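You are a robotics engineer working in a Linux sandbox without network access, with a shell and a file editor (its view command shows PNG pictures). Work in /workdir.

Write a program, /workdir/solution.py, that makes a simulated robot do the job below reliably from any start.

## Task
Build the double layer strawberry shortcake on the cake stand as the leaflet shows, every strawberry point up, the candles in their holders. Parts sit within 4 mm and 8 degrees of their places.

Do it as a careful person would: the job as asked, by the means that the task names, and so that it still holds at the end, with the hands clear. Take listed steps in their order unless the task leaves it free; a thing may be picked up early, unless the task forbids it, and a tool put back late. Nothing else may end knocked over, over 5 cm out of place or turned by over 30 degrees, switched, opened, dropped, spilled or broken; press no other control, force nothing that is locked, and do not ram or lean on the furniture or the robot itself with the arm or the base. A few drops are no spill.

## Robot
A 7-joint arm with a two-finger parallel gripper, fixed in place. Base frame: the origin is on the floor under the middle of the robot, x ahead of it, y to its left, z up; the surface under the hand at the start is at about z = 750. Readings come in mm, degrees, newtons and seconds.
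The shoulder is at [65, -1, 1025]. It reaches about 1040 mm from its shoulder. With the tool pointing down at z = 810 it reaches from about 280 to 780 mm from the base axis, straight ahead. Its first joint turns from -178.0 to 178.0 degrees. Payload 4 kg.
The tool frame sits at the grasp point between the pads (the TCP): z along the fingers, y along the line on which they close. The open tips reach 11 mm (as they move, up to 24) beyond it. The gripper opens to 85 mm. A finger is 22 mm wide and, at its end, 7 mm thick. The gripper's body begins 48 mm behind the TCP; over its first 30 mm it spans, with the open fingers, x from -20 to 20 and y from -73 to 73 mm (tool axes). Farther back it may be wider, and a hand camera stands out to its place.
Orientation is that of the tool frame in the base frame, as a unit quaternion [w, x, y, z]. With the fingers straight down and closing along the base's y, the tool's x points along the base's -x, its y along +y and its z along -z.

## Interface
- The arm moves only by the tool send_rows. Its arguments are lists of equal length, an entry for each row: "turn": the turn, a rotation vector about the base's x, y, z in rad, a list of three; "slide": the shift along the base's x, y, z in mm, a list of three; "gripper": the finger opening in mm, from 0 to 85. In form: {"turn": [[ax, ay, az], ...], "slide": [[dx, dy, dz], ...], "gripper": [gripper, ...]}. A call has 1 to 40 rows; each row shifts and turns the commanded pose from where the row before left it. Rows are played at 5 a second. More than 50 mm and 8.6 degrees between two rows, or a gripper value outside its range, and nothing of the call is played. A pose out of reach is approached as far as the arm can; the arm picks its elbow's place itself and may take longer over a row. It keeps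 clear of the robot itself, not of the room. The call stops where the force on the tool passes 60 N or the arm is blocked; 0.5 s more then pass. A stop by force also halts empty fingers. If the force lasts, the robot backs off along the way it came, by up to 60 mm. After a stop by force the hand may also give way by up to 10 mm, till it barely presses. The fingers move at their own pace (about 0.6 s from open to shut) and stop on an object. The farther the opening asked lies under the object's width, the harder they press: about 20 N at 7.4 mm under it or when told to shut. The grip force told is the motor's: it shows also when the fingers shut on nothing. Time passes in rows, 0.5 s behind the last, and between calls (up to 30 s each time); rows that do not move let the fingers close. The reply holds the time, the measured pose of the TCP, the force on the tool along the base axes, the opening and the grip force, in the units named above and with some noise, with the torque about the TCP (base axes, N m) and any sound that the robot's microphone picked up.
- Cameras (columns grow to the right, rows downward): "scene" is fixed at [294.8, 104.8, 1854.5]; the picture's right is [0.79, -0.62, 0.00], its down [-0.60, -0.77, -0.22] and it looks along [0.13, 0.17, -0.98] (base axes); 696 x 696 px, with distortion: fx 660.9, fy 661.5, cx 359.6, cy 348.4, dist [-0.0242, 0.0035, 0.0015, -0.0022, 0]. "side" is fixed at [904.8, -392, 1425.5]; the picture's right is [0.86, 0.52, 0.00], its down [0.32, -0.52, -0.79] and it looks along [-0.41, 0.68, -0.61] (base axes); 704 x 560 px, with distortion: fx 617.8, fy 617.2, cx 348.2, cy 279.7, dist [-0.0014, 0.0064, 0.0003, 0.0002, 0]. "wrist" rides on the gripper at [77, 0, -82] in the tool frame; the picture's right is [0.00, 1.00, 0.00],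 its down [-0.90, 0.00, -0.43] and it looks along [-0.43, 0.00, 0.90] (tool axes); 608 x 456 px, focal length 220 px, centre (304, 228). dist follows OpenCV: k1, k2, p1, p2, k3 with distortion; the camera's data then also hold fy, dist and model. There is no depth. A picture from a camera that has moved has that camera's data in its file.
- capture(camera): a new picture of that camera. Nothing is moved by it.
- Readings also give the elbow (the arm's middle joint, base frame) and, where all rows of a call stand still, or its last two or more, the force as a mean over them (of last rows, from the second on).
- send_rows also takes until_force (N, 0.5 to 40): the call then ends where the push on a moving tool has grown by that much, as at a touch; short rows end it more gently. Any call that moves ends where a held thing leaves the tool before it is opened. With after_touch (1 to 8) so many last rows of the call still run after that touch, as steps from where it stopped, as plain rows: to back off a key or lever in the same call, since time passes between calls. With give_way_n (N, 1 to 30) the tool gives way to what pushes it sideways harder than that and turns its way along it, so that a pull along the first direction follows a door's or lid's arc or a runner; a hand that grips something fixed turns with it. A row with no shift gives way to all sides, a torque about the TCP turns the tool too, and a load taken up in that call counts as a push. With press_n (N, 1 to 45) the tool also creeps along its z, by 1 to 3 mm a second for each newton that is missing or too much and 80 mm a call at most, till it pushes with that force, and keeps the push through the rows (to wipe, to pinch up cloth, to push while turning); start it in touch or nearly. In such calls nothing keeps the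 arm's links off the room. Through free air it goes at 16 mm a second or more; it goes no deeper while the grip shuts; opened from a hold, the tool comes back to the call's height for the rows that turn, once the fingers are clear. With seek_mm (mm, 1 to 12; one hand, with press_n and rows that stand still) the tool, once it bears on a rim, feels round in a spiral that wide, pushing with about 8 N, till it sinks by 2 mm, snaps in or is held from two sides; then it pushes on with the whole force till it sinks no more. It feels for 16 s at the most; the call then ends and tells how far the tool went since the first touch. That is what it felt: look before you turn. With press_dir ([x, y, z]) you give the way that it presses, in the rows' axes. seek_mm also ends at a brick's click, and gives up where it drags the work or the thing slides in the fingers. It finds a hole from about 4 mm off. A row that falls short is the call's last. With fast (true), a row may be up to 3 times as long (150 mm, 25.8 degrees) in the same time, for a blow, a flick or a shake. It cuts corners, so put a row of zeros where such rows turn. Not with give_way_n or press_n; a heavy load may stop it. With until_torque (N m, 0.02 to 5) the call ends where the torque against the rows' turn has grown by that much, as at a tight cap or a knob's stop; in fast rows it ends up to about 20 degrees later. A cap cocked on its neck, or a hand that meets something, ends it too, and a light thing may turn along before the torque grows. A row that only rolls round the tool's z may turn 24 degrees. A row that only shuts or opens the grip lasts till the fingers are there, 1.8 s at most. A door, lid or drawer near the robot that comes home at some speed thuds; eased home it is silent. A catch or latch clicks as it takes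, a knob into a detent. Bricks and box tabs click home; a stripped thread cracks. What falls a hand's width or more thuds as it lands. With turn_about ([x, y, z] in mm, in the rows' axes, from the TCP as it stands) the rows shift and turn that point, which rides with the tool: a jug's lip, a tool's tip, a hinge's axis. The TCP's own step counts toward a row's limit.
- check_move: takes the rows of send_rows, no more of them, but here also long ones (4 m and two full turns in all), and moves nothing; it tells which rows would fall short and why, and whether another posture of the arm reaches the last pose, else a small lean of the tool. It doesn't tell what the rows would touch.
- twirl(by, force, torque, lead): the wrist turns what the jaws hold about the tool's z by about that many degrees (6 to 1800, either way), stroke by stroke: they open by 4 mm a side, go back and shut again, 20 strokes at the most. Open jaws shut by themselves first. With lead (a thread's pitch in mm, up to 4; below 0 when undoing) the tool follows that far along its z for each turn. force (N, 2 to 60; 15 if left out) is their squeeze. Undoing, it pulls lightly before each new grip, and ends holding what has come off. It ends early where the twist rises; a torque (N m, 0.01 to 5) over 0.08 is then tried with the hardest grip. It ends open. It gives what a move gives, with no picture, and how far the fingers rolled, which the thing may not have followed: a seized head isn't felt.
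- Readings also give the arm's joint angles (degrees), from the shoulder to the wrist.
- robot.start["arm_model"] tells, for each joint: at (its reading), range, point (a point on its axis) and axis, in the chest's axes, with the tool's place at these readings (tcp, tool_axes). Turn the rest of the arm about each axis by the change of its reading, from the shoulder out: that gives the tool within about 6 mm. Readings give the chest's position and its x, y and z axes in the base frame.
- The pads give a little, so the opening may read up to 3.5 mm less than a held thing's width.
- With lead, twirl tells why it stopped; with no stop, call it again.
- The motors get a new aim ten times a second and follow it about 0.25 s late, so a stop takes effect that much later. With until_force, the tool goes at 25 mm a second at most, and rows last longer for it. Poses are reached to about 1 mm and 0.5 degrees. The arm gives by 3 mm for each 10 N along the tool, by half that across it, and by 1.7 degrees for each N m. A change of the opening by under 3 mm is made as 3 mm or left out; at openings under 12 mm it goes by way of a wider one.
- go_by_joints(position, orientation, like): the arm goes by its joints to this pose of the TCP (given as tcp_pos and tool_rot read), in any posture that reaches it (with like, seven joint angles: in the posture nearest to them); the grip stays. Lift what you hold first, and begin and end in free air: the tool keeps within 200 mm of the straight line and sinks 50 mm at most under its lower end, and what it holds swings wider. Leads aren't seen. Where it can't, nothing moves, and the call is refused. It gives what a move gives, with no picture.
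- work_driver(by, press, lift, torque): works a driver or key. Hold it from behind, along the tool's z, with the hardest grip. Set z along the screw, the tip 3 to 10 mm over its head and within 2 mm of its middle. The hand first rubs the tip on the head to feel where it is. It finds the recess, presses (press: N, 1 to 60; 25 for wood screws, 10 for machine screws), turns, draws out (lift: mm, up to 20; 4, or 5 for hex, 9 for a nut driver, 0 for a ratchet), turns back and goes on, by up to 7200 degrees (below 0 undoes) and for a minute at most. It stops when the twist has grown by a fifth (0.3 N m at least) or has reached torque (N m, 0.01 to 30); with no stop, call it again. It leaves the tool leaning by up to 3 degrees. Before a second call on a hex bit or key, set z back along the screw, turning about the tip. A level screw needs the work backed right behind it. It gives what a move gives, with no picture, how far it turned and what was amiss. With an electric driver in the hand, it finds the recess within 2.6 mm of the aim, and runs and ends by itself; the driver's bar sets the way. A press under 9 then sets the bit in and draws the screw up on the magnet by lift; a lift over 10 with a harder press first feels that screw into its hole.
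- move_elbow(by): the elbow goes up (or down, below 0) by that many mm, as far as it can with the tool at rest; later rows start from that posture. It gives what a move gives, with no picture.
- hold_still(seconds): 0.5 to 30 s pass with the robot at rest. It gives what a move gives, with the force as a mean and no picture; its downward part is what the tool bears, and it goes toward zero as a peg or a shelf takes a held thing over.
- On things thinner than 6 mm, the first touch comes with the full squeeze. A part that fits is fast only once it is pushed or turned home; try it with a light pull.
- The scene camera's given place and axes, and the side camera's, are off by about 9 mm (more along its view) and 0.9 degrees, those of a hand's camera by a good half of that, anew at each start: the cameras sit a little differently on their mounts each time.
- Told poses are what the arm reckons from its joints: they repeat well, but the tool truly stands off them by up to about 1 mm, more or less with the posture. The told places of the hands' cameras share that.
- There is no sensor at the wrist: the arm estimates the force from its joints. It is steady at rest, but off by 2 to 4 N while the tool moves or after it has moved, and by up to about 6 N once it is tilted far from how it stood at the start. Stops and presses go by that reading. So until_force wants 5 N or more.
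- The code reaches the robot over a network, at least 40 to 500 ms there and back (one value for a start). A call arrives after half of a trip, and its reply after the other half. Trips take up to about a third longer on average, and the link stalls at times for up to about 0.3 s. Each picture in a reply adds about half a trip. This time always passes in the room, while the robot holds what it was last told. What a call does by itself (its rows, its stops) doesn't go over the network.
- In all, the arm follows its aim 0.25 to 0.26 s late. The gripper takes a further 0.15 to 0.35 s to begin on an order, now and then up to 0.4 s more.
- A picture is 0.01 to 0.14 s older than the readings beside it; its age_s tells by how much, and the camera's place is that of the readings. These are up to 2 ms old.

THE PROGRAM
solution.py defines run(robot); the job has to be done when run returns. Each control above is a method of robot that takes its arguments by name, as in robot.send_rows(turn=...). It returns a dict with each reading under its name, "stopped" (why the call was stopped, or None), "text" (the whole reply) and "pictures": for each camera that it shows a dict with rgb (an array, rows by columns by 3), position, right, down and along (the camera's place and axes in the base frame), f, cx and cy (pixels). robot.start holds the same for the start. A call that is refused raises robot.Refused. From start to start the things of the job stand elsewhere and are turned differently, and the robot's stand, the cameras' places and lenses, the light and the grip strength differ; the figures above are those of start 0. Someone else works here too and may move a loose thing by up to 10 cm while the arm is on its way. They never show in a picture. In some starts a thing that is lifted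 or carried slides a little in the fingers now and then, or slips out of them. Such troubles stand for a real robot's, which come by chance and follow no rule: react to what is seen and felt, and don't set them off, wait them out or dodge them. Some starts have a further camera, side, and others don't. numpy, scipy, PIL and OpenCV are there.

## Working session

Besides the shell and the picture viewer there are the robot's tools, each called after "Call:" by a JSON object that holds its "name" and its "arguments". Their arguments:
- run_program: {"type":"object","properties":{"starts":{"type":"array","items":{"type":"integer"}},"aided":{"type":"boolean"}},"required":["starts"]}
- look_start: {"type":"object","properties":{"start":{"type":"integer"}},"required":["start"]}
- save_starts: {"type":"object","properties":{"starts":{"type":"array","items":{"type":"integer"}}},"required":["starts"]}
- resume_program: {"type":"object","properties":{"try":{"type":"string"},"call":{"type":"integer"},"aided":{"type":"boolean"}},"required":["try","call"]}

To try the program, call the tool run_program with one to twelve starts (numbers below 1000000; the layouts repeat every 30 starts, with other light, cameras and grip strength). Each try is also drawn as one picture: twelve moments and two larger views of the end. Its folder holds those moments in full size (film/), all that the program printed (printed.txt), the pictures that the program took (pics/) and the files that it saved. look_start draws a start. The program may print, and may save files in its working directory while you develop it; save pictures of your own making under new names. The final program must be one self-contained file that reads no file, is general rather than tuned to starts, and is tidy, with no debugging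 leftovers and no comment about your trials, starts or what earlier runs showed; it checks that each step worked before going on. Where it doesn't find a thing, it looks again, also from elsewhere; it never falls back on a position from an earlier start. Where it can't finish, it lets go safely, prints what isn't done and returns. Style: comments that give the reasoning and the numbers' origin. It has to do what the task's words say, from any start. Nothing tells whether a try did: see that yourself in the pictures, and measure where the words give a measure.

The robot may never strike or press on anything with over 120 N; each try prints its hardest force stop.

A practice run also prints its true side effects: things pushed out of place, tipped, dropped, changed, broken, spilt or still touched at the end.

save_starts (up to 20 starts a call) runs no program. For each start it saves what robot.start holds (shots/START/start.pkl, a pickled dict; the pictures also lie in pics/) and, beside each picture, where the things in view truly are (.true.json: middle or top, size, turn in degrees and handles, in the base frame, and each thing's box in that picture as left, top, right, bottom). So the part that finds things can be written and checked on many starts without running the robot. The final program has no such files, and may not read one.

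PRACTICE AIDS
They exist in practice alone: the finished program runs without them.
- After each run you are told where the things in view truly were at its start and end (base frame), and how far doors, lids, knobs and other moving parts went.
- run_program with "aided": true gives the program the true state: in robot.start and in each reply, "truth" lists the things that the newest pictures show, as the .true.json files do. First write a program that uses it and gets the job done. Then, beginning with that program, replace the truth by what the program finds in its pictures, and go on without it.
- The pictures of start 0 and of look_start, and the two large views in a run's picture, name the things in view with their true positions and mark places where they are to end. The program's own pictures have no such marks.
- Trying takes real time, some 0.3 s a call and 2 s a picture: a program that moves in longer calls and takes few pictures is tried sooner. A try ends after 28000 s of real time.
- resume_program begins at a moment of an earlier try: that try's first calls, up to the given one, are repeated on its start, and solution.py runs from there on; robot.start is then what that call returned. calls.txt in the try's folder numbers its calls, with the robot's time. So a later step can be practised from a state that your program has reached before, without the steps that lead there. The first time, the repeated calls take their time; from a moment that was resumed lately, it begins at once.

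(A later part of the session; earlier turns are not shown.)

Call:
{"name": "run_program", "arguments": {"starts": [26,40,43,193,30,100,56,253,242,245,246,244], "aided": true}}

```text
start 26: the program ran to its end; ended at 237 s after 92 calls; force stops 0; side effects: none; picture: runs/093_start26/film.png
truly, at the start (base frame, mm): cake stand middle [569.0, 346.0, 777.0], turned -45.0 degrees; bottom sponge layer middle [385.0, 566.0, 825.0], turned -35.0 degrees; top sponge layer middle [787.0, 161.0, 816.0], turned -35.0 degrees; hulled strawberry middle [319.0, 330.0, 777.0], turned -45.0 degrees; hulled strawberry middle [340.0, 402.0, 777.0], turned 2.0 degrees; hulled strawberry middle [265.0, 379.0, 777.0], turned 49.0 degrees; hulled strawberry middle [289.0, 453.0, 777.0], turned 96.0 degrees; hulled strawberry middle [218.0, 433.0, 777.0], turned 143.0 degrees; hulled strawberry middle [234.0, 500.0, 777.0], turned -170.0 degrees; hulled strawberry middle [169.0, 486.0, 777.0], turned -123.0 degrees; hulled strawberry middle [550.0, 95.0, 777.0], turned -76.0 degrees; hulled strawberry middle [620.0, 114.0, 777.0], turned -29.0 degrees; hulled strawberry middle [605.0, 48.0, 777.0], turned 18.0 degrees; hulled strawberry middle [670.0, 62.0, 777.0], turned 65.0 degrees; hulled strawberry middle [654.0, -5.0, 777.0], turned 112.0 degrees; hulled strawberry middle [725.0, 15.0, 777.0], turned 159.0 degrees
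truly, at the end (base frame, mm): cake stand middle [583.0, 284.0, 777.0], turned -46.0 degrees; bottom sponge layer middle [583.0, 284.0, 821.0], turned -45.0 degrees; top sponge layer middle [583.0, 284.0, 883.0], turned -45.0 degrees; hulled strawberry middle [319.0, 330.0, 777.0], turned -45.0 degrees; hulled strawberry middle [340.0, 402.0, 777.0], turned 2.0 degrees; hulled strawberry middle [265.0, 379.0, 777.0], turned 49.0 degrees; hulled strawberry middle [289.0, 453.0, 777.0], turned 96.0 degrees; hulled strawberry middle [218.0, 433.0, 777.0], turned 143.0 degrees; hulled strawberry middle [234.0, 500.0, 777.0], turned -170.0 degrees; hulled strawberry middle [169.0, 486.0, 777.0], turned -123.0 degrees; hulled strawberry middle [550.0, 95.0, 777.0], turned -76.0 degrees; hulled strawberry middle [620.0, 114.0, 777.0], turned -29.0 degrees; hulled strawberry middle [605.0, 48.0, 777.0], turned 18.0 degrees; hulled strawberry middle [670.0, 62.0, 777.0], turned 65.0 degrees; hulled strawberry middle [654.0, -5.0, 777.0], turned 112.0 degrees; hulled strawberry middle [725.0, 15.0, 777.0], turned 159.0 degrees

start 40: the program crashed; ended at 326 s after 135 calls; force stops 0; side effects: cake upper broken; picture: runs/093_start40/film.png
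truly, at the start (base frame, mm): cake stand middle [556.0, 353.0, 777.0], turned -45.0 degrees; bottom sponge layer middle [372.0, 572.0, 825.0], turned -35.0 degrees; top sponge layer middle [775.0, 170.0, 816.0], turned -35.0 degrees; hulled strawberry middle [306.0, 337.0, 777.0], turned -45.0 degrees; hulled strawberry middle [327.0, 409.0, 777.0], turned 2.0 degrees; hulled strawberry middle [252.0, 385.0, 777.0], turned 49.0 degrees; hulled strawberry middle [276.0, 459.0, 777.0], turned 96.0 degrees; hulled strawberry middle [205.0, 439.0, 777.0], turned 143.0 degrees; hulled strawberry middle [221.0, 506.0, 777.0], turned -170.0 degrees; hulled strawberry middle [156.0, 492.0, 777.0], turned -123.0 degrees; hulled strawberry middle [539.0, 103.0, 777.0], turned -76.0 degrees; hulled strawberry middle [609.0, 122.0, 777.0], turned -29.0 degrees; hulled strawberry middle [594.0, 56.0, 777.0], turned 18.0 degrees; hulled strawberry middle [659.0, 70.0, 777.0], turned 65.0 degrees; hulled strawberry middle [643.0, 3.0, 777.0], turned 112.0 degrees; hulled strawberry middle [714.0, 23.0, 777.0], turned 159.0 degrees
truly, at the end (base frame, mm): cake stand middle [556.0, 353.0, 777.0], turned -45.0 degrees; bottom sponge layer middle [555.0, 353.0, 821.0], turned -45.0 degrees; top sponge layer middle [557.0, 353.0, 883.0], turned -44.0 degrees; hulled strawberry middle [306.0, 337.0, 777.0], turned -45.0 degrees; hulled strawberry middle [327.0, 409.0, 777.0], turned 2.0 degrees; hulled strawberry middle [252.0, 385.0, 777.0], turned 49.0 degrees; hulled strawberry middle [276.0, 459.0, 777.0], turned 96.0 degrees; hulled strawberry middle [205.0, 439.0, 777.0], turned 143.0 degrees; hulled strawberry middle [221.0, 506.0, 777.0], turned -170.0 degrees; hulled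 strawberry middle [156.0, 492.0, 777.0], turned -123.0 degrees; hulled strawberry middle [539.0, 103.0, 777.0], turned -76.0 degrees; hulled strawberry middle [609.0, 122.0, 777.0], turned -29.0 degrees; hulled strawberry middle [594.0, 56.0, 777.0], turned 18.0 degrees; hulled strawberry middle [659.0, 70.0, 777.0], turned 65.0 degrees; hulled strawberry middle [643.0, 3.0, 777.0], turned 112.0 degrees; hulled strawberry middle [714.0, 23.0, 777.0], turned 159.0 degrees
Traceback (most recent call last):
  File "solution.py", line 1634, in run
    try: (globals().get('experiment') or _run)(PROXY)
         ~~~~~~~~~~~~~~~~~~~~~~~~~~~~~~~~~~~~~^^^^^^^
  File "solution.py", line 1654, in experiment
    job.place_top()
    ~~~~~~~~~~~~~^^
  File "solution.py", line 1615, in wrapped
    try: r=f(self,*a,**k)
           ~^^^^^^^^^^^^^
  File "solution.py", line 1181, in place_top
    self.centre(layer, on_cake)
    ~~~~~~~~~~~^^^^^^^^^^^^^^^^
  File "solution.py", line 1065, in centre
    view = self.find_layer(layer, z)
  File "solution.py", line 882, in find_layer
    raise Trouble('a sponge layer was not found lying level')
<run_path>.Trouble: a sponge layer was not found lying level

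start 43: the program ran to its end; ended at 252 s after 94 calls; force stops 0; side effects: none; picture: runs/093_start43/film.png
truly, at the start (base frame, mm): cake stand middle [547.0, 365.0, 777.0], turned -45.0 degrees; bottom sponge layer middle [363.0, 584.0, 825.0], turned -35.0 degrees; top sponge layer middle [767.0, 181.0, 816.0], turned -35.0 degrees; hulled strawberry middle [298.0, 349.0, 777.0], turned -45.0 degrees; hulled strawberry middle [319.0, 421.0, 777.0], turned 2.0 degrees; hulled strawberry middle [244.0, 397.0, 777.0], turned 49.0 degrees; hulled strawberry middle [268.0, 471.0, 777.0], turned 96.0 degrees; hulled strawberry middle [197.0, 451.0, 777.0], turned 143.0 degrees; hulled strawberry middle [212.0, 518.0, 777.0], turned -170.0 degrees; hulled strawberry middle [148.0, 504.0, 777.0], turned -123.0 degrees; hulled strawberry middle [530.0, 114.0, 777.0], turned -76.0 degrees; hulled strawberry middle [600.0, 133.0, 777.0], turned -29.0 degrees; hulled strawberry middle [585.0, 67.0, 777.0], turned 18.0 degrees; hulled strawberry middle [650.0, 81.0, 777.0], turned 65.0 degrees; hulled strawberry middle [633.0, 14.0, 777.0], turned 112.0 degrees; hulled strawberry middle [705.0, 34.0, 777.0], turned 159.0 degrees
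truly, at the end (base frame, mm): cake stand middle [547.0, 365.0, 777.0], turned -45.0 degrees; bottom sponge layer middle [547.0, 365.0, 821.0], turned -45.0 degrees; top sponge layer middle [548.0, 365.0, 883.0], turned -45.0 degrees; hulled strawberry middle [298.0, 349.0, 777.0], turned -45.0 degrees; hulled strawberry middle [319.0, 421.0, 777.0], turned 2.0 degrees; hulled strawberry middle [244.0, 397.0, 777.0], turned 49.0 degrees; hulled strawberry middle [268.0, 471.0, 777.0], turned 96.0 degrees; hulled strawberry middle [197.0, 451.0, 777.0], turned 143.0 degrees; hulled strawberry middle [213.0, 518.0, 777.0], turned -170.0 degrees; hulled strawberry middle [148.0, 504.0, 777.0], turned -123.0 degrees; hulled strawberry middle [530.0, 114.0, 777.0], turned -76.0 degrees; hulled strawberry middle [600.0, 133.0, 777.0], turned -29.0 degrees; hulled strawberry middle [585.0, 67.0, 777.0], turned 18.0 degrees; hulled strawberry middle [650.0, 81.0, 777.0], turned 65.0 degrees; hulled strawberry middle [633.0, 14.0, 777.0], turned 112.0 degrees; hulled strawberry middle [705.0, 34.0, 777.0], turned 159.0 degrees

start 193: the program ran to its end; ended at 275 s after 98 calls; force stops 0; side effects: none; picture: runs/093_start193/film.png
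truly, at the start (base frame, mm): cake stand middle [547.0, 365.0, 777.0], turned -45.0 degrees; bottom sponge layer middle [363.0, 584.0, 825.0], turned -35.0 degrees; top sponge layer middle [767.0, 181.0, 816.0], turned -35.0 degrees; hulled strawberry middle [298.0, 349.0, 777.0], turned -45.0 degrees; hulled strawberry middle [319.0, 421.0, 777.0], turned 2.0 degrees; hulled strawberry middle [244.0, 397.0, 777.0], turned 49.0 degrees; hulled strawberry middle [268.0, 471.0, 777.0], turned 96.0 degrees; hulled strawberry middle [196.0, 451.0, 777.0], turned 143.0 degrees; hulled strawberry middle [212.0, 518.0, 777.0], turned -170.0 degrees; hulled strawberry middle [148.0, 504.0, 777.0], turned -123.0 degrees; hulled strawberry middle [530.0, 114.0, 777.0], turned -76.0 degrees; hulled strawberry middle [600.0, 133.0, 777.0], turned -29.0 degrees; hulled strawberry middle [585.0, 67.0, 777.0], turned 18.0 degrees; hulled strawberry middle [650.0, 81.0, 777.0], turned 65.0 degrees; hulled strawberry middle [633.0, 14.0, 777.0], turned 112.0 degrees; hulled strawberry middle [705.0, 34.0, 777.0], turned 159.0 degrees
truly, at the end (base frame, mm): cake stand middle [554.0, 290.0, 777.0], turned -44.0 degrees; bottom sponge layer middle [554.0, 290.0, 821.0], turned -45.0 degrees; top sponge layer middle [553.0, 290.0, 883.0], turned -45.0 degrees; hulled strawberry middle [298.0, 349.0, 777.0], turned -45.0 degrees; hulled strawberry middle [319.0, 421.0, 777.0], turned 2.0 degrees; hulled strawberry middle [244.0, 397.0, 777.0], turned 49.0 degrees; hulled strawberry middle [268.0, 471.0, 777.0], turned 96.0 degrees; hulled strawberry middle [197.0, 451.0, 777.0], turned 143.0 degrees; hulled strawberry middle [213.0, 518.0, 777.0], turned -170.0 degrees; hulled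 strawberry middle [148.0, 504.0, 777.0], turned -123.0 degrees; hulled strawberry middle [530.0, 114.0, 777.0], turned -76.0 degrees; hulled strawberry middle [600.0, 133.0, 777.0], turned -29.0 degrees; hulled strawberry middle [585.0, 67.0, 777.0], turned 18.0 degrees; hulled strawberry middle [650.0, 81.0, 777.0], turned 65.0 degrees; hulled strawberry middle [633.0, 14.0, 777.0], turned 112.0 degrees; hulled strawberry middle [705.0, 34.0, 777.0], turned 159.0 degrees

start 30: the program ran to its end; ended at 247 s after 101 calls; force stops 0; side effects: none; picture: runs/093_start30/film.png
truly, at the start (base frame, mm): cake stand middle [547.0, 365.0, 777.0], turned -45.0 degrees; bottom sponge layer middle [363.0, 584.0, 825.0], turned -35.0 degrees; top sponge layer middle [767.0, 181.0, 816.0], turned -35.0 degrees; hulled strawberry middle [298.0, 349.0, 777.0], turned -45.0 degrees; hulled strawberry middle [319.0, 421.0, 777.0], turned 2.0 degrees; hulled strawberry middle [244.0, 397.0, 777.0], turned 49.0 degrees; hulled strawberry middle [268.0, 471.0, 777.0], turned 96.0 degrees; hulled strawberry middle [197.0, 451.0, 777.0], turned 143.0 degrees; hulled strawberry middle [212.0, 518.0, 777.0], turned -170.0 degrees; hulled strawberry middle [148.0, 504.0, 777.0], turned -123.0 degrees; hulled strawberry middle [530.0, 114.0, 777.0], turned -76.0 degrees; hulled strawberry middle [600.0, 133.0, 777.0], turned -29.0 degrees; hulled strawberry middle [585.0, 67.0, 777.0], turned 18.0 degrees; hulled strawberry middle [650.0, 81.0, 777.0], turned 65.0 degrees; hulled strawberry middle [633.0, 14.0, 777.0], turned 112.0 degrees; hulled strawberry middle [705.0, 34.0, 777.0], turned 159.0 degrees
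truly, at the end (base frame, mm): cake stand middle [547.0, 365.0, 777.0], turned -45.0 degrees; bottom sponge layer middle [547.0, 365.0, 821.0], turned -45.0 degrees; top sponge layer middle [547.0, 365.0, 883.0], turned -45.0 degrees; hulled strawberry middle [298.0, 349.0, 777.0], turned -45.0 degrees; hulled strawberry middle [319.0, 421.0, 777.0], turned 2.0 degrees; hulled strawberry middle [244.0, 397.0, 777.0], turned 49.0 degrees; hulled strawberry middle [268.0, 471.0, 777.0], turned 96.0 degrees; hulled strawberry middle [197.0, 451.0, 777.0], turned 143.0 degrees; hulled strawberry middle [213.0, 518.0, 777.0], turned -170.0 degrees; hulled strawberry middle [148.0, 504.0, 777.0], turned -123.0 degrees; hulled strawberry middle [530.0, 114.0, 777.0], turned -76.0 degrees; hulled strawberry middle [600.0, 133.0, 777.0], turned -29.0 degrees; hulled strawberry middle [585.0, 67.0, 777.0], turned 18.0 degrees; hulled strawberry middle [650.0, 81.0, 777.0], turned 65.0 degrees; hulled strawberry middle [633.0, 14.0, 777.0], turned 112.0 degrees; hulled strawberry middle [705.0, 34.0, 777.0], turned 159.0 degrees

start 100: the program ran to its end; ended at 251 s after 106 calls; force stops 0; side effects: none; picture: runs/093_start100/film.png
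truly, at the start (base frame, mm): cake stand middle [556.0, 353.0, 777.0], turned -45.0 degrees; bottom sponge layer middle [372.0, 572.0, 825.0], turned -35.0 degrees; top sponge layer middle [775.0, 170.0, 816.0], turned -35.0 degrees; hulled strawberry middle [306.0, 337.0, 777.0], turned -45.0 degrees; hulled strawberry middle [327.0, 409.0, 777.0], turned 2.0 degrees; hulled strawberry middle [252.0, 385.0, 777.0], turned 49.0 degrees; hulled strawberry middle [276.0, 459.0, 777.0], turned 96.0 degrees; hulled strawberry middle [205.0, 439.0, 777.0], turned 143.0 degrees; hulled strawberry middle [221.0, 506.0, 777.0], turned -170.0 degrees; hulled strawberry middle [156.0, 492.0, 777.0], turned -123.0 degrees; hulled strawberry middle [539.0, 103.0, 777.0], turned -76.0 degrees; hulled strawberry middle [609.0, 122.0, 777.0], turned -29.0 degrees; hulled strawberry middle [594.0, 56.0, 777.0], turned 18.0 degrees; hulled strawberry middle [659.0, 70.0, 777.0], turned 65.0 degrees; hulled strawberry middle [643.0, 3.0, 777.0], turned 112.0 degrees; hulled strawberry middle [714.0, 23.0, 777.0], turned 159.0 degrees
truly, at the end (base frame, mm): cake stand middle [556.0, 353.0, 777.0], turned -45.0 degrees; bottom sponge layer middle [555.0, 353.0, 821.0], turned -45.0 degrees; top sponge layer middle [556.0, 353.0, 883.0], turned -45.0 degrees; hulled strawberry middle [306.0, 337.0, 777.0], turned -45.0 degrees; hulled strawberry middle [327.0, 409.0, 777.0], turned 2.0 degrees; hulled strawberry middle [252.0, 385.0, 777.0], turned 49.0 degrees; hulled strawberry middle [276.0, 459.0, 777.0], turned 96.0 degrees; hulled strawberry middle [205.0, 439.0, 777.0], turned 143.0 degrees; hulled strawberry middle [221.0, 506.0, 777.0], turned -170.0 degrees; hulled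 strawberry middle [156.0, 492.0, 777.0], turned -123.0 degrees; hulled strawberry middle [539.0, 103.0, 777.0], turned -76.0 degrees; hulled strawberry middle [609.0, 122.0, 777.0], turned -29.0 degrees; hulled strawberry middle [594.0, 56.0, 777.0], turned 18.0 degrees; hulled strawberry middle [659.0, 70.0, 777.0], turned 65.0 degrees; hulled strawberry middle [643.0, 3.0, 777.0], turned 112.0 degrees; hulled strawberry middle [714.0, 23.0, 777.0], turned 159.0 degrees

start 56: the program ran to its end; ended at 228 s after 91 calls; force stops 0; side effects: none; picture: runs/093_start56/film.png
truly, at the start (base frame, mm): cake stand middle [569.0, 346.0, 777.0], turned -45.0 degrees; bottom sponge layer middle [385.0, 566.0, 825.0], turned -35.0 degrees; top sponge layer middle [787.0, 161.0, 816.0], turned -35.0 degrees; hulled strawberry middle [319.0, 330.0, 777.0], turned -45.0 degrees; hulled strawberry middle [340.0, 402.0, 777.0], turned 2.0 degrees; hulled strawberry middle [265.0, 379.0, 777.0], turned 49.0 degrees; hulled strawberry middle [289.0, 453.0, 777.0], turned 96.0 degrees; hulled strawberry middle [218.0, 433.0, 777.0], turned 143.0 degrees; hulled strawberry middle [234.0, 500.0, 777.0], turned -170.0 degrees; hulled strawberry middle [169.0, 486.0, 777.0], turned -123.0 degrees; hulled strawberry middle [550.0, 95.0, 777.0], turned -76.0 degrees; hulled strawberry middle [620.0, 114.0, 777.0], turned -29.0 degrees; hulled strawberry middle [605.0, 48.0, 777.0], turned 18.0 degrees; hulled strawberry middle [670.0, 62.0, 777.0], turned 65.0 degrees; hulled strawberry middle [654.0, -5.0, 777.0], turned 112.0 degrees; hulled strawberry middle [725.0, 15.0, 777.0], turned 159.0 degrees
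truly, at the end (base frame, mm): cake stand middle [569.0, 346.0, 777.0], turned -45.0 degrees; bottom sponge layer middle [568.0, 346.0, 821.0], turned -45.0 degrees; top sponge layer middle [568.0, 345.0, 883.0], turned -46.0 degrees; hulled strawberry middle [319.0, 330.0, 777.0], turned -45.0 degrees; hulled strawberry middle [340.0, 402.0, 777.0], turned 2.0 degrees; hulled strawberry middle [265.0, 379.0, 777.0], turned 49.0 degrees; hulled strawberry middle [289.0, 453.0, 777.0], turned 96.0 degrees; hulled strawberry middle [218.0, 433.0, 777.0], turned 143.0 degrees; hulled strawberry middle [234.0, 500.0, 777.0], turned -170.0 degrees; hulled strawberry middle [169.0, 486.0, 777.0], turned -123.0 degrees; hulled strawberry middle [550.0, 95.0, 777.0], turned -76.0 degrees; hulled strawberry middle [620.0, 114.0, 777.0], turned -29.0 degrees; hulled strawberry middle [605.0, 48.0, 777.0], turned 18.0 degrees; hulled strawberry middle [670.0, 62.0, 777.0], turned 65.0 degrees; hulled strawberry middle [654.0, -5.0, 777.0], turned 112.0 degrees; hulled strawberry middle [725.0, 15.0, 777.0], turned 159.0 degrees

start 253: the program crashed; ended at 223 s after 94 calls; force stops 0; side effects: none; picture: runs/093_start253/film.png
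truly, at the start (base frame, mm): cake stand middle [547.0, 365.0, 777.0], turned -45.0 degrees; bottom sponge layer middle [363.0, 584.0, 825.0], turned -35.0 degrees; top sponge layer middle [767.0, 181.0, 816.0], turned -35.0 degrees; hulled strawberry middle [298.0, 349.0, 777.0], turned -45.0 degrees; hulled strawberry middle [319.0, 421.0, 777.0], turned 2.0 degrees; hulled strawberry middle [244.0, 397.0, 777.0], turned 49.0 degrees; hulled strawberry middle [268.0, 471.0, 777.0], turned 96.0 degrees; hulled strawberry middle [197.0, 451.0, 777.0], turned 143.0 degrees; hulled strawberry middle [212.0, 518.0, 777.0], turned -170.0 degrees; hulled strawberry middle [148.0, 504.0, 777.0], turned -123.0 degrees; hulled strawberry middle [530.0, 114.0, 777.0], turned -76.0 degrees; hulled strawberry middle [600.0, 133.0, 777.0], turned -29.0 degrees; hulled strawberry middle [585.0, 67.0, 777.0], turned 18.0 degrees; hulled strawberry middle [650.0, 81.0, 777.0], turned 65.0 degrees; hulled strawberry middle [633.0, 14.0, 777.0], turned 112.0 degrees; hulled strawberry middle [705.0, 34.0, 777.0], turned 159.0 degrees
truly, at the end (base frame, mm): cake stand middle [477.0, 366.0, 777.0], turned -46.0 degrees; bottom sponge layer middle [477.0, 366.0, 821.0], turned -45.0 degrees; top sponge layer middle [477.0, 366.0, 883.0], turned -45.0 degrees; hulled strawberry middle [298.0, 349.0, 777.0], turned -45.0 degrees; hulled strawberry middle [319.0, 421.0, 777.0], turned 2.0 degrees; hulled strawberry middle [244.0, 397.0, 777.0], turned 49.0 degrees; hulled strawberry middle [268.0, 471.0, 777.0], turned 96.0 degrees; hulled strawberry middle [196.0, 451.0, 777.0], turned 143.0 degrees; hulled strawberry middle [212.0, 518.0, 777.0], turned -170.0 degrees; hulled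 strawberry middle [148.0, 504.0, 777.0], turned -123.0 degrees; hulled strawberry middle [530.0, 114.0, 777.0], turned -76.0 degrees; hulled strawberry middle [600.0, 133.0, 777.0], turned -29.0 degrees; hulled strawberry middle [585.0, 67.0, 777.0], turned 18.0 degrees; hulled strawberry middle [650.0, 81.0, 777.0], turned 65.0 degrees; hulled strawberry middle [633.0, 14.0, 777.0], turned 112.0 degrees; hulled strawberry middle [705.0, 34.0, 777.0], turned 159.0 degrees
Traceback (most recent call last):
  File "solution.py", line 1634, in run
    try: (globals().get('experiment') or _run)(PROXY)
         ~~~~~~~~~~~~~~~~~~~~~~~~~~~~~~~~~~~~~^^^^^^^
  File "solution.py", line 1654, in experiment
    job.place_top()
    ~~~~~~~~~~~~~^^
  File "solution.py", line 1615, in wrapped
    try: r=f(self,*a,**k)
           ~^^^^^^^^^^^^^
  File "solution.py", line 1181, in place_top
    self.centre(layer, on_cake)
    ~~~~~~~~~~~^^^^^^^^^^^^^^^^
  File "solution.py", line 1065, in centre
    view = self.find_layer(layer, z)
  File "solution.py", line 873, in find_layer
    view = self.look_down(at(layer.pos, levels[0]), height, 18. if apart(layer.pos, np.zeros(2)) > 720 else 10.)
  File "solution.py", line 775, in look_down
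    self.travel(camera_at(point + height * UP, azimuth_of(point), lean), None if self.hand.confirm else 85.)
    ~~~~~~~~~~~^^^^^^^^^^^^^^^^^^^^^^^^^^^^^^^^^^^^^^^^^^^^^^^^^^^^^^^^^^^^^^^^^^^^^^^^^^^^^^^^^^^^^^^^^^^^^
  File "solution.py", line 750, in travel
    self.withdraw()
    ~~~~~~~~~~~~~^^
  File "solution.py", line 743, in withdraw
    hand.swing(reachable(Pose(hand.pose.pos, pointing(azimuth_of(hand.pose.pos)))))
    ~~~~~~~~~~^^^^^^^^^^^^^^^^^^^^^^^^^^^^^^^^^^^^^^^^^^^^^^^^^^^^^^^^^^^^^^^^^^^^^
  File "solution.py", line 676, in swing
    self.readings = self.robot.go_by_joints(position=pose.pos.tolist(), orientation=[w, x, y, z],
                    ~~~~~~~~~~~~~~~~~~~~~~~^^^^^^^^^^^^^^^^^^^^^^^^^^^^^^^^^^^^^^^^^^^^^^^^^^^^^^
  File "solution.py", line 1581, in call
    s.calls+=1; r=getattr(s.r,n)(**k)
                  ~~~~~~~~~~~~~~^^^^^
Refused: it found no way there; nothing moved

start 242: the program ran to its end; ended at 265 s after 119 calls; force stops 0; side effects: none; picture: runs/093_start242/film.png
truly, at the start (base frame, mm): cake stand middle [532.0, 380.0, 777.0], turned -44.0 degrees; bottom sponge layer middle [346.0, 597.0, 825.0], turned -34.0 degrees; top sponge layer middle [753.0, 198.0, 816.0], turned -34.0 degrees; hulled strawberry middle [282.0, 361.0, 777.0], turned -44.0 degrees; hulled strawberry middle [303.0, 433.0, 777.0], turned 3.0 degrees; hulled strawberry middle [228.0, 408.0, 777.0], turned 50.0 degrees; hulled strawberry middle [251.0, 483.0, 777.0], turned 97.0 degrees; hulled strawberry middle [180.0, 462.0, 777.0], turned 144.0 degrees; hulled strawberry middle [195.0, 529.0, 777.0], turned -169.0 degrees; hulled strawberry middle [131.0, 515.0, 777.0], turned -122.0 degrees; hulled strawberry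 middle [517.0, 129.0, 777.0], turned -75.0 degrees; hulled strawberry middle [587.0, 148.0, 777.0], turned -28.0 degrees; hulled strawberry middle [572.0, 82.0, 777.0], turned 19.0 degrees; hulled strawberry middle [637.0, 97.0, 777.0], turned 66.0 degrees; hulled strawberry middle [621.0, 30.0, 777.0], turned 113.0 degrees; hulled strawberry middle [693.0, 51.0, 777.0], turned 160.0 degrees
truly, at the end (base frame, mm): cake stand middle [532.0, 380.0, 777.0], turned -44.0 degrees; bottom sponge layer middle [531.0, 379.0, 821.0], turned -44.0 degrees; top sponge layer middle [532.0, 380.0, 883.0], turned -45.0 degrees; hulled strawberry middle [282.0, 361.0, 777.0], turned -44.0 degrees; hulled strawberry middle [303.0, 433.0, 777.0], turned 3.0 degrees; hulled strawberry middle [228.0, 408.0, 777.0], turned 50.0 degrees; hulled strawberry middle [251.0, 483.0, 777.0], turned 97.0 degrees; hulled strawberry middle [180.0, 462.0, 777.0], turned 144.0 degrees; hulled strawberry middle [196.0, 529.0, 777.0], turned -169.0 degrees; hulled strawberry middle [131.0, 515.0, 777.0], turned -122.0 degrees; hulled strawberry middle [517.0, 129.0, 777.0], turned -75.0 degrees; hulled strawberry middle [587.0, 148.0, 777.0], turned -28.0 degrees; hulled strawberry middle [572.0, 82.0, 777.0], turned 19.0 degrees; hulled strawberry middle [637.0, 97.0, 777.0], turned 66.0 degrees; hulled strawberry middle [621.0, 30.0, 777.0], turned 113.0 degrees; hulled strawberry middle [693.0, 51.0, 777.0], turned 160.0 degrees

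start 245: the program ran to its end; ended at 234 s after 95 calls; force stops 0; side effects: none; picture: runs/093_start245/film.png
truly, at the start (base frame, mm): cake stand middle [539.0, 379.0, 777.0], turned -45.0 degrees; bottom sponge layer middle [355.0, 598.0, 825.0], turned -35.0 degrees; top sponge layer middle [758.0, 195.0, 816.0], turned -35.0 degrees; hulled strawberry middle [289.0, 363.0, 777.0], turned -45.0 degrees; hulled strawberry middle [311.0, 435.0, 777.0], turned 2.0 degrees; hulled strawberry middle [236.0, 411.0, 777.0], turned 49.0 degrees; hulled strawberry middle [259.0, 485.0, 777.0], turned 96.0 degrees; hulled strawberry middle [188.0, 465.0, 777.0], turned 143.0 degrees; hulled strawberry middle [204.0, 532.0, 777.0], turned -170.0 degrees; hulled strawberry middle [139.0, 518.0, 777.0], turned -123.0 degrees; hulled strawberry middle [521.0, 128.0, 777.0], turned -76.0 degrees; hulled strawberry middle [591.0, 147.0, 777.0], turned -29.0 degrees; hulled strawberry middle [576.0, 81.0, 777.0], turned 18.0 degrees; hulled strawberry middle [641.0, 95.0, 777.0], turned 65.0 degrees; hulled strawberry middle [625.0, 28.0, 777.0], turned 112.0 degrees; hulled strawberry middle [696.0, 48.0, 777.0], turned 159.0 degrees
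truly, at the end (base frame, mm): cake stand middle [539.0, 379.0, 777.0], turned -45.0 degrees; bottom sponge layer middle [539.0, 379.0, 821.0], turned -45.0 degrees; top sponge layer middle [539.0, 379.0, 883.0], turned -46.0 degrees; hulled strawberry middle [289.0, 363.0, 777.0], turned -45.0 degrees; hulled strawberry middle [311.0, 435.0, 777.0], turned 2.0 degrees; hulled strawberry middle [236.0, 411.0, 777.0], turned 49.0 degrees; hulled strawberry middle [259.0, 485.0, 777.0], turned 96.0 degrees; hulled strawberry middle [188.0, 465.0, 777.0], turned 143.0 degrees; hulled strawberry middle [204.0, 532.0, 777.0], turned -170.0 degrees; hulled strawberry middle [140.0, 518.0, 777.0], turned -123.0 degrees; hulled strawberry middle [521.0, 128.0, 777.0], turned -76.0 degrees; hulled strawberry middle [591.0, 147.0, 777.0], turned -29.0 degrees; hulled strawberry middle [576.0, 81.0, 777.0], turned 18.0 degrees; hulled strawberry middle [641.0, 95.0, 777.0], turned 65.0 degrees; hulled strawberry middle [625.0, 28.0, 777.0], turned 112.0 degrees; hulled strawberry middle [696.0, 48.0, 777.0], turned 159.0 degrees

start 246: the program ran to its end; ended at 264 s after 95 calls; force stops 0; side effects: none; picture: runs/093_start246/film.png
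truly, at the start (base frame, mm): cake stand middle [547.0, 365.0, 777.0], turned -45.0 degrees; bottom sponge layer middle [363.0, 584.0, 825.0], turned -35.0 degrees; top sponge layer middle [767.0, 181.0, 816.0], turned -35.0 degrees; hulled strawberry middle [298.0, 349.0, 777.0], turned -45.0 degrees; hulled strawberry middle [319.0, 421.0, 777.0], turned 2.0 degrees; hulled strawberry middle [244.0, 397.0, 777.0], turned 49.0 degrees; hulled strawberry middle [268.0, 471.0, 777.0], turned 96.0 degrees; hulled strawberry middle [197.0, 451.0, 777.0], turned 143.0 degrees; hulled strawberry middle [212.0, 518.0, 777.0], turned -170.0 degrees; hulled strawberry middle [148.0, 504.0, 777.0], turned -123.0 degrees; hulled strawberry middle [530.0, 114.0, 777.0], turned -76.0 degrees; hulled strawberry middle [600.0, 133.0, 777.0], turned -29.0 degrees; hulled strawberry middle [585.0, 67.0, 777.0], turned 18.0 degrees; hulled strawberry middle [650.0, 81.0, 777.0], turned 65.0 degrees; hulled strawberry middle [633.0, 14.0, 777.0], turned 112.0 degrees; hulled strawberry middle [705.0, 34.0, 777.0], turned 159.0 degrees
truly, at the end (base frame, mm): cake stand middle [547.0, 365.0, 777.0], turned -45.0 degrees; bottom sponge layer middle [548.0, 365.0, 821.0], turned -45.0 degrees; top sponge layer middle [548.0, 365.0, 883.0], turned -45.0 degrees; hulled strawberry middle [298.0, 349.0, 777.0], turned -45.0 degrees; hulled strawberry middle [319.0, 421.0, 777.0], turned 2.0 degrees; hulled strawberry middle [244.0, 397.0, 777.0], turned 49.0 degrees; hulled strawberry middle [268.0, 471.0, 777.0], turned 96.0 degrees; hulled strawberry middle [197.0, 451.0, 777.0], turned 143.0 degrees; hulled strawberry middle [213.0, 518.0, 777.0], turned -170.0 degrees; hulled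 strawberry middle [148.0, 504.0, 777.0], turned -123.0 degrees; hulled strawberry middle [530.0, 114.0, 777.0], turned -76.0 degrees; hulled strawberry middle [600.0, 133.0, 777.0], turned -29.0 degrees; hulled strawberry middle [585.0, 67.0, 777.0], turned 18.0 degrees; hulled strawberry middle [650.0, 81.0, 777.0], turned 65.0 degrees; hulled strawberry middle [633.0, 14.0, 777.0], turned 112.0 degrees; hulled strawberry middle [705.0, 34.0, 777.0], turned 159.0 degrees

start 244: the program ran to its end; ended at 271 s after 102 calls; force stops 0; side effects: none; picture: runs/093_start244/film.png
truly, at the start (base frame, mm): cake stand middle [547.0, 365.0, 777.0], turned -45.0 degrees; bottom sponge layer middle [363.0, 584.0, 825.0], turned -35.0 degrees; top sponge layer middle [767.0, 181.0, 816.0], turned -35.0 degrees; hulled strawberry middle [298.0, 349.0, 777.0], turned -45.0 degrees; hulled strawberry middle [319.0, 421.0, 777.0], turned 2.0 degrees; hulled strawberry middle [244.0, 397.0, 777.0], turned 49.0 degrees; hulled strawberry middle [268.0, 471.0, 777.0], turned 96.0 degrees; hulled strawberry middle [197.0, 451.0, 777.0], turned 143.0 degrees; hulled strawberry middle [212.0, 518.0, 777.0], turned -170.0 degrees; hulled strawberry middle [148.0, 504.0, 777.0], turned -123.0 degrees; hulled strawberry middle [530.0, 114.0, 777.0], turned -76.0 degrees; hulled strawberry middle [600.0, 133.0, 777.0], turned -29.0 degrees; hulled strawberry middle [585.0, 67.0, 777.0], turned 18.0 degrees; hulled strawberry middle [650.0, 81.0, 777.0], turned 65.0 degrees; hulled strawberry middle [633.0, 14.0, 777.0], turned 112.0 degrees; hulled strawberry middle [705.0, 34.0, 777.0], turned 159.0 degrees
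truly, at the end (base frame, mm): cake stand middle [547.0, 365.0, 777.0], turned -45.0 degrees; bottom sponge layer middle [547.0, 366.0, 821.0], turned -45.0 degrees; top sponge layer middle [547.0, 365.0, 883.0], turned -45.0 degrees; hulled strawberry middle [298.0, 349.0, 777.0], turned -45.0 degrees; hulled strawberry middle [319.0, 421.0, 777.0], turned 2.0 degrees; hulled strawberry middle [244.0, 397.0, 777.0], turned 49.0 degrees; hulled strawberry middle [268.0, 471.0, 777.0], turned 96.0 degrees; hulled strawberry middle [197.0, 451.0, 777.0], turned 143.0 degrees; hulled strawberry middle [213.0, 518.0, 777.0], turned -170.0 degrees; hulled strawberry middle [148.0, 504.0, 777.0], turned -123.0 degrees; hulled strawberry middle [530.0, 114.0, 777.0], turned -76.0 degrees; hulled strawberry middle [600.0, 133.0, 777.0], turned -29.0 degrees; hulled strawberry middle [585.0, 67.0, 777.0], turned 18.0 degrees; hulled strawberry middle [650.0, 81.0, 777.0], turned 65.0 degrees; hulled strawberry middle [633.0, 14.0, 777.0], turned 112.0 degrees; hulled strawberry middle [705.0, 34.0, 777.0], turned 159.0 degrees
```

```bash
cd /workdir && for d in runs/093_*; do echo $d $(grep -h trial $d/log.txt | sed 's/^.*trial//; s/order //; s/width //; s/force //' | tr '\n' '|') $(grep -c '> nudge' $d/log.txt); done; echo; sed -n '/> place_top/,$p' runs/093_start40/log.txt | grep -v "grip \(steady\|ss\)" | head -60 | cut -c1-200; echo; sed -n '/> place_top/,$p' runs/093_start253/log.txt | grep -v "grip \(steady\|ss\)" | head -40 | cut -c1-200; tail -8 runs/093_start253/calls.txt | cut -c1-300
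```

```text
runs/093_start100 give 0.36046511627906996| 12.20 13.2 4.2| 11.95 13.7 2.9| 11.70 13.2 4.3| 11.45 13.2 5.1| end 13.2 5.4 held [571.4 375.5 925.7]| strain 0.2| 3
runs/093_start193 give 0.2680412371134022| 12.20 13.7 3.4| 11.95 12.9 4.8| end 13.2 5.9 held [571.2 312.4 924.9]| strain 0.3| 3
runs/093_start242 give 0.44444444444444464| 12.20 13.3 4.1| 11.95 13.3 4.1| 11.70 13.3 4.0| 11.45 13.3 4.5| 11.20 13.3 4.3| 10.95 12.9 5.8| end 12.9 5.9 held [547. 401.4 923.6]| strain 0.3| 3
runs/093_start244 give 0.24444444444444435| 12.20 13.6 3.0| 11.95 13.2 4.6| end 13.6 5.5 held [563.5 386.7 924.7]| strain 0.2| 5
runs/093_start245 give 0.17| 12.20 13.1 4.2| 11.95 12.7 5.3| end 12.7 5.8 held [555.3 401.4 924.7]| strain 0.2| 4
runs/093_start246 give 0.29885057471264387| 12.20 13.6 3.5| 11.95 12.9 4.7| end 13.1 5.3 held [563.6 387.4 925.1]| strain 0.1| 4
runs/093_start253 give 0.20481927710843364| 12.20 13.3 3.9| 11.95 12.9 5.6| end 12.9 6.4 held [492.8 389.1 924.8]| 3
runs/093_start26 give 0.20930232558139544| 12.20 13.2 4.3| 11.95 12.8 6.1| end 12.8 6.3 held [599.2 307.1 925.2]| strain 1.2| 2
runs/093_start30 give 0.17460317460317484| 12.20 13.2 4.6| end 13.2 6.1 held [563.3 387. 923.4]| strain 0.3| 6
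runs/093_start40 give 0.17| 12.20 12.8 2.1| 11.95 12.5 2.1| 11.70 12.0 2.2| 11.45 11.5 2.4| 11.20 11.5 3.4| 10.95 11.2 3.5| 10.70 11.2 4.8| end 11.2 5.7 held [571.8 375.5 924.6]| 3
runs/093_start43 give 0.17| 12.20 12.9 5.9| end 12.9 5.9 held [563.1 386.5 924.5]| strain 0.2| 5
runs/093_start56 give 0.18367346938775517| 12.20 12.8 5.5| end 13.2 6.0 held [582.9 366.8 922.7]| strain 0.3| 4

> place_top c61 t179
> pinch_holder c61 t179
#18 c63 t185 pinch_holder [786.5, 194.6, 880.3] w25.6/0.1 F [1.3, 0.2, 0.9]
    fit approach TOP [774.8 169.7 827.9] moved [-0.1  0.1  0. ] yaw -34.9 tilt 0.0 share 0.64 | vs truth [-0.2 -0.3 -0.1] tilt 0 yaw -35.0
    lead 14.8 off 0.1
    fit fit_near TOP [774.9 169.8 827.9] moved [-0.   0.2  0. ] yaw -34.9 tilt 0.0 share 0.82 | vs truth [-0.1 -0.2 -0.1] tilt 0 yaw -35.0
  grip pinch_holder 12.2 -> 14.4/13.0 Fz 0.6
  grip pinch_holder -1 -> 12.8/0.8 Fz 0.7
trial order 12.20 width 12.8 force 2.1
  grip rel 26.0 -> 25.9/0.0 Fz 0.4
  grip pinch_holder -1 -> 25.9/0.0 Fz 0.5
  grip pinch_holder 11.9 -> 12.8/4.1 Fz 0.3
  grip pinch_holder -1 -> 12.5/2.7 Fz 0.3
trial order 11.95 width 12.5 force 2.1
  grip rel 26.0 -> 26.4/0.1 Fz 0.3
  grip pinch_holder -1 -> 26.4/0.0 Fz 0.2
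  grip pinch_holder 11.7 -> 12.8/4.6 Fz 0.6
  grip pinch_holder -1 -> 12.0/1.8 Fz 0.4
trial order 11.70 width 12.0 force 2.2
  grip rel 26.0 -> 25.9/0.1 Fz 0.6
  grip pinch_holder -1 -> 25.9/0.1 Fz 0.4
  grip pinch_holder 11.4 -> 12.8/6.5 Fz 0.6
  grip pinch_holder -1 -> 12.0/3.2 Fz 0.8
trial order 11.45 width 11.5 force 2.4
  grip rel 26.0 -> 25.6/0.0 Fz 0.6
  grip pinch_holder -1 -> 25.6/0.0 Fz 0.6
  grip pinch_holder 11.2 -> 12.5/7.7 Fz 0.8
  grip pinch_holder -1 -> 11.5/3.6 Fz 0.9
trial order 11.20 width 11.5 force 3.4
  grip rel 26.0 -> 26.4/0.0 Fz 0.9
  grip pinch_holder -1 -> 26.4/0.0 Fz 0.8
  grip pinch_holder 10.9 -> 12.5/7.9 Fz 0.9
  grip pinch_holder -1 -> 11.5/3.5 Fz 0.8
trial order 10.95 width 11.2 force 3.5
  grip rel 26.0 -> 26.4/0.0 Fz 0.9
  grip pinch_holder -1 -> 26.4/0.1 Fz 1.0
  grip pinch_holder 10.7 -> 12.5/9.8 Fz 1.0
  grip pinch_holder -1 -> 11.2/5.6 Fz 0.9
trial order 10.70 width 11.2 force 4.8
trial end 11.2 5.7 held [571.8 375.5 924.6]
  grip rel 26.0 -> 25.9/0.1 Fz 0.1
  grip carry_top -1 -> 25.9/0.0 Fz 0.1
#19 c127 t311 find_layer [504.1, 319.8, 1005.8] w85.1/0.1 F [1.3, 1.5, -0.1]
    fit find_layer TOP [560.6 357.4 894.7] moved [1.7 1.2 0. ] yaw -44.8 tilt 0.0 share 0.30 | vs truth [ 3.6  4.4 -0.3] tilt 0 yaw -44.0
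    lead 6.8 off 6.3
#20 c129 t313 find_layer [508.6, 324.0, 1004.9] w85.1/0.0 F [0.0, -0.2, 1.3]
    fit find_layer TOP [561.  357.  894.7] moved [ 0.3 -0.3  0. ] yaw -44.7 tilt 0.0 share 0.28 | vs truth [ 4.   4.  -0.3] tilt 0 yaw -44.0
    lead 7.1 off 0.5
#21 c131 t318 find_layer [508.7, 324.2, 1101.4] w85.1/0.1 F [0.8, 0.7, -1.5]
    fit find_layer TOP [560.7 356.5 894.7] moved [-0.3 -0.5  0. ] yaw -44.9 tilt 0.0 share 0.33 | vs truth [ 3.7  3.5 -0.3] tilt 0 yaw -44.0
    lead 7.3 off 0.6
#22 c133 t322 find_layer [508.6, 323.7, 1005.4] w85.1/0.0 F [0.6, 0.4, 2.3]
    fit find_layer TOP [561.4 357.3 894.7] moved [0.7 0.8 0. ] yaw -45.2 tilt 0.0 share 0.27 | vs truth [ 4.4  4.3 -0.3] tilt 0 yaw -44.0
    lead 7.4 off 1.1
#23 c135 t325 find_layer [509.7, 324.0, 1005.4] w85.1/0.0 F [-0.2, 0.7, 2.0]
    fit find_layer TOP [561.5 357.3 894.7] moved [0.1 0.  0. ] yaw -44.9 tilt 0.0 share 0.27 | vs truth [ 4.5  4.3 -0.3] tilt 0 yaw -44.0
    lead 6.5 off 0.1
  RAISE place_top Trouble('a sponge layer was not found lying level')
Traceback (most recent call last):
  File "solution.py", line 1634, in run

> place_top c67 t170
> pinch_holder c67 t170
#19 c69 t176 pinch_holder [779.0, 206.3, 880.4] w26.5/0.1 F [-0.9, 1.5, -0.7]
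    fit approach TOP [766.6 181.6 828.3] moved [-0.3 -0.   0. ] yaw -35.0 tilt 0.0 share 0.64 | vs truth [-0.4  0.6  0.3] tilt 0 yaw -35.0
    lead 15.3 off 0.3
    fit fit_near TOP [766.4 181.7 828.3] moved [-0.5  0.1  0. ] yaw -35.0 tilt 0.0 share 0.72 | vs truth [-0.6  0.7  0.3] tilt 0 yaw -35.0
  grip pinch_holder 12.2 -> 15.0/12.8 Fz 0.3
  grip pinch_holder -1 -> 13.3/3.2 Fz -0.3
trial order 12.20 width 13.3 force 3.9
  grip rel 26.0 -> 25.8/0.0 Fz -0.4
  grip pinch_holder -1 -> 25.8/0.1 Fz -0.4
  grip pinch_holder 11.9 -> 14.3/12.1 Fz -0.1
  grip pinch_holder -1 -> 12.9/5.6 Fz -0.3
trial order 11.95 width 12.9 force 5.6
trial end 12.9 6.4 held [492.8 389.1 924.8]
  grip rel 26.0 -> 25.5/0.0 Fz 0.5
  grip carry_top -1 -> 25.5/0.0 Fz 0.3
Traceback (most recent call last):
  File "solution.py", line 1634, in run
    try: (globals().get('experiment') or _run)(PROXY)
         ~~~~~~~~~~~~~~~~~~~~~~~~~~~~~~~~~~~~~^^^^^^^
  File "solution.py", line 1654, in experiment
    job.place_top()
    ~~~~~~~~~~~~~^^
  File "solution.py", line 1615, in wrapped
    try: r=f(self,*a,**k)
           ~^^^^^^^^^^^^^
  File "solution.py", line 1181, in place_top
    self.centre(layer, on_cake)
    ~~~~~~~~~~~^^^^^^^^^^^^^^^^
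  File "solution.py", line 1065, in centre
    view = self.find_layer(layer, z)
  File "solution.py", line 873, in find_layer
    view = self.look_down(at(layer.pos, levels[0]), height, 18. if apart(layer.pos, np.zeros(2)) > 720 else 10.)
  File "solution.py", line 775, in look_down
    self.travel(camera_at(point + height * UP, azimuth_of(point), lean), None if self.hand.confirm else 85.)
    ~~~~~~~~~~~^^^^^^^^^^^^^^^^^^^^^^^^^^^^^^^^^^^^^^^^^^^^^^^^^^^^^^^^^^^^^^^^^^^^^^^^^^^^^^^^^^^^^^^^^^^^^
  File "solution.py", line 750, in travel
    self.withdraw()
    ~~~~~~~~~~~~~^^
86 201.9 s hold_still
87 202.9 s hold_still
88 212.6 s send_rows
89 214.3 s send_rows
90 216.8 s send_rows
91 218.8 s hold_still
92 220.6 s send_rows
93 223.0 s send_rows
```

```bash
cd /workdir && sed -n 1,150p src/p5_bench.py
```

```text
# ---------------------------------------------------------------------------------------------
# Where things are, and how the hand gets about between them
# ---------------------------------------------------------------------------------------------

TABLE = 750.     # as the task gives it, roughly; only the first looks rest on it
LEAFLET = 165.   # its foot stands so far behind the middle of the stand, and it leans back by 30 degrees


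class Bench:
    def __init__(self, robot):
        self.robot = robot
        self.hand = Hand(robot)
        self.mount = np.zeros(6)
        self.board = TABLE + 10
        self.stand = None        # its pose, as last seen
        self.bottom = BottomLayer()
        self.top = TopLayer()
        self.heading = 0.        # the direction of the row in which the kit is laid out
        self.behind = np.zeros(3)   # across that row, toward the leaflet
        self.headway = 110.      # whatever is not known yet stays under this height above the board
        self.loose = {'berry': [], 'candle': []}     # feet of those that stand ready to be taken
        self.fixed = {'berry': [], 'candle': []}     # feet of those that stand in view on the cake
        self.dismissed = []      # spots that held nothing when looked at closely
        self.give = .25          # mm by which the fingers stay behind their order, for each N that they press

    # ----- getting about -----

    def floors(self):
        """What things can rest on, as upright cylinders: the middle of the top, and the radius."""
        floors = [(at(self.stand.pos, self.board + DISH_HEIGHT), STAND_RADIUS)]
        for layer in (self.bottom, self.top):
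            floors += [(layer.tin, TIN_RADIUS), (layer.pos, LAYER_RADIUS)]
        return floors

    def posts(self):
        """All that the hand could run into, in the same form."""
        posts = self.floors() + [(at(self.stand.pos, self.board + RIM_HEIGHT), STAND_RADIUS), (self.bottom.pos + 25 * UP, 38.)]
        posts += [(placed(self.bottom, peak + height * UP), radius) for peak in PEAKS for height, radius in ((12, 15.5), (PEAK_HEIGHT, 13))]
        posts += [(placed(self.top, ring + 5.6 * UP), 20.6) for ring in RINGS]
        posts += [(placed(self.top, holder + HOLDER_HEIGHT * UP), 7.7) for holder in HOLDERS]
        posts += [(foot + 30 * UP, BERRY_WIDTH / 2) for foot in self.loose['berry'] + self.fixed['berry']]
        posts += [(foot + 77 * UP, 5.) for foot in self.loose['candle'] + self.fixed['candle']]
        if self.behind.any():   # the leaflet, as a flight of steps that are nearly straight
            posts += [(self.stand.pos + (LEAFLET + .57 * height + 3000) * self.behind + (height + 30) * UP, 3000.)
                      for height in range(0, 270, 30)]
        return posts

    def headroom(self, poses, points, margin, blankets=()):
        """For each tool pose, how far the points are above all that lies under them or within `margin` beside them."""
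        tops, radii = map(np.array, zip(*self.posts(), *blankets))
        rooms = []
        for pose in poses:
            world = placed(pose, points)
            under = np.linalg.norm(world[:, None, :2] - tops[:, :2], axis=2) < radii + margin
            rooms.append(np.min(world[:, 2] - np.where(under, tops[:, 2], self.board).max(axis=1)))
        return np.array(rooms)

    def withdraw(self):
        """Takes the empty hand up over everything, the leaflet included, and into its usual posture."""
        hand = self.hand
        with contextlib.suppress(Trouble):
            hand.move(Pose(at(hand.pose.pos, max(hand.pose.pos[2], self.board + 330)), hand.pose.rot))
        if hand.flipped() and hand.pose.pos[2] > self.board + 250:
            hand.swing(reachable(Pose(hand.pose.pos, pointing(azimuth_of(hand.pose.pos)))))

    def travel(self, pose, opening=None):
        """Goes to the pose, or to as far above it as is clear by 12 mm, with the fingers at this opening.
        The way stays low, so that a thing that slips out does not fall far."""
        hand = self.hand
        if hand.flipped() and not hand.confirm:
            self.withdraw()
        opening = hand.opening if opening is None else opening
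        way = [hand.pose] + hand.way_to(pose)
        blankets = [(self.stand.pos + self.headway * UP, 2000.), (self.bottom.pos + PEAK_HEIGHT * UP, LAYER_RADIUS),
                    (self.top.pos + HOLDER_HEIGHT * UP, LAYER_RADIUS)]
        points = np.vstack([hand_points(opening), hand_points(hand.opening), hand.load])
        for _ in range(2):   # once more, as a row that is raised may have to come nearer, over something else
            spots = np.array([row.pos for row in way])
            clear = spots[:, 2] - self.headroom(way, points, 15., blankets) + 12
            # It climbs at 45 degrees and is up 25 mm early, since the arm cuts corners.
            gone = np.append(0, np.cumsum(np.linalg.norm(np.diff(spots[:, :2], axis=0), axis=1)))
            heights = np.max(clear - np.maximum(abs(gone[:, None] - gone) - 25, 0), axis=1)
            way = [reachable(Pose(at(row.pos, max(row.pos[2], height)), row.rot)) for row, height in zip(way, heights)]
        if way[0].pos[2] > hand.pose.pos[2] + 3:
            way[:1] = line(hand.pose, way[0], 120.)
        hand.opening = opening
        hand.follow(way)

    # ----- looking -----

    def look(self):
        return View(self.robot.capture(camera='wrist')['pictures']['wrist'], self.mount)

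    def look_down(self, point, height=205., lean=10.):
        """From 205 mm up a layer fills the part of the picture that the open fingers leave free."""
        self.travel(camera_at(point + height * UP, azimuth_of(point), lean), None if self.hand.confirm else 85.)
        return self.look()

    def lookouts(self):
        """Views from high above that together cover the board and all sides of the cake."""
        for along, behind in ((0, -110), (-250, -70), (250, -70), (-170, 100), (170, 100), (0, -220)):
            yield self.look_down(self.stand.pos + flat(self.heading, along) + behind * self.behind, 350., 14.)

    def stand_guesses(self):
        """Rough places of the stand: by the fixed cameras, and where the arm hides it, by the hand's."""
        for picture in self.robot.start['pictures'].values():
            yield from find_rims(View(picture), self.board, np.zeros(3), 900)
        for turn in (0, 45, -45, 90, -90):
            azimuth = azimuth_of(self.robot.start['tcp_pos']) + turn
            self.hand.swing(camera_at(flat(azimuth, 560) + (TABLE + 450) * UP, azimuth, 15))
            yield from find_rims(self.look(), self.board, np.zeros(3), 900)

    def overview(self):
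        """Finds the stand and the two layers, roughly, from high above. Returns the picture."""
        for guess in self.stand_guesses():
            # From a little nearer than the stand, the berries in front of it are clear of the fingers.
            azimuth = azimuth_of(guess)
            self.hand.swing(camera_at(at(guess - flat(azimuth, 70), TABLE + 440), azimuth, 15))
            self.hand.wait(.5)
            view = self.look()
            for stand in find_rims(view, self.board, guess):
                discs = find_discs(view, (0, 0, 1), self.board + TIN_HEIGHT + LAYER_THICKNESS, LAYER_RADIUS, guess, 450)
                layers = [centre for _, centre in discs if apart(centre, stand) > 200][:2]
                if len(layers) == 2:
                    # Only the top layer has yellow holders near its middle.
                    around = np.array([[7 * UP + flat(a, r) for a in range(0, 360, 5)] for r in range(15, 45, 3)])
                    layers.sort(key=lambda centre: sample(pinkness(view), view.project(centre + around)).min())
                    self.stand = standing(stand)
                    self.top.note(standing(layers[0]))
                    self.bottom.note(standing(layers[1]))
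                    return view
        raise Trouble('the stand and the two layers were not found')

    def feel_height(self):
        """Pictures tell heights only to 2 mm, too little for a pinch that ends 2 mm above the sponge.
        So the shut fingers touch the empty dish. Returns a picture of the stand."""
        hand = self.hand
        for _ in range(3):
            dish = Pose(self.stand.pos + (DISH_HEIGHT + TIP) * UP, pointing(azimuth_of(self.stand.pos)))
            self.travel(shifted(dish, 120 * UP), 0.)
            hand.move(shifted(dish, 25 * UP))
            touched = not hand.move(shifted(dish, -30 * UP), 8., until_force=6)
            board = hand.pose.pos[2] - TIP - DISH_HEIGHT
            hand.rise(110)
            # Had the stand been moved meanwhile, the touch may have been on its rim.
            view = self.look_down(self.stand.pos, 330.)
            for stand in find_rims(view, self.board, self.stand.pos):
                self.stand = standing(stand)
                if touched and apart(stand, dish.pos) < 70:
                    self.board, self.stand = board, standing(at(stand, board))
```

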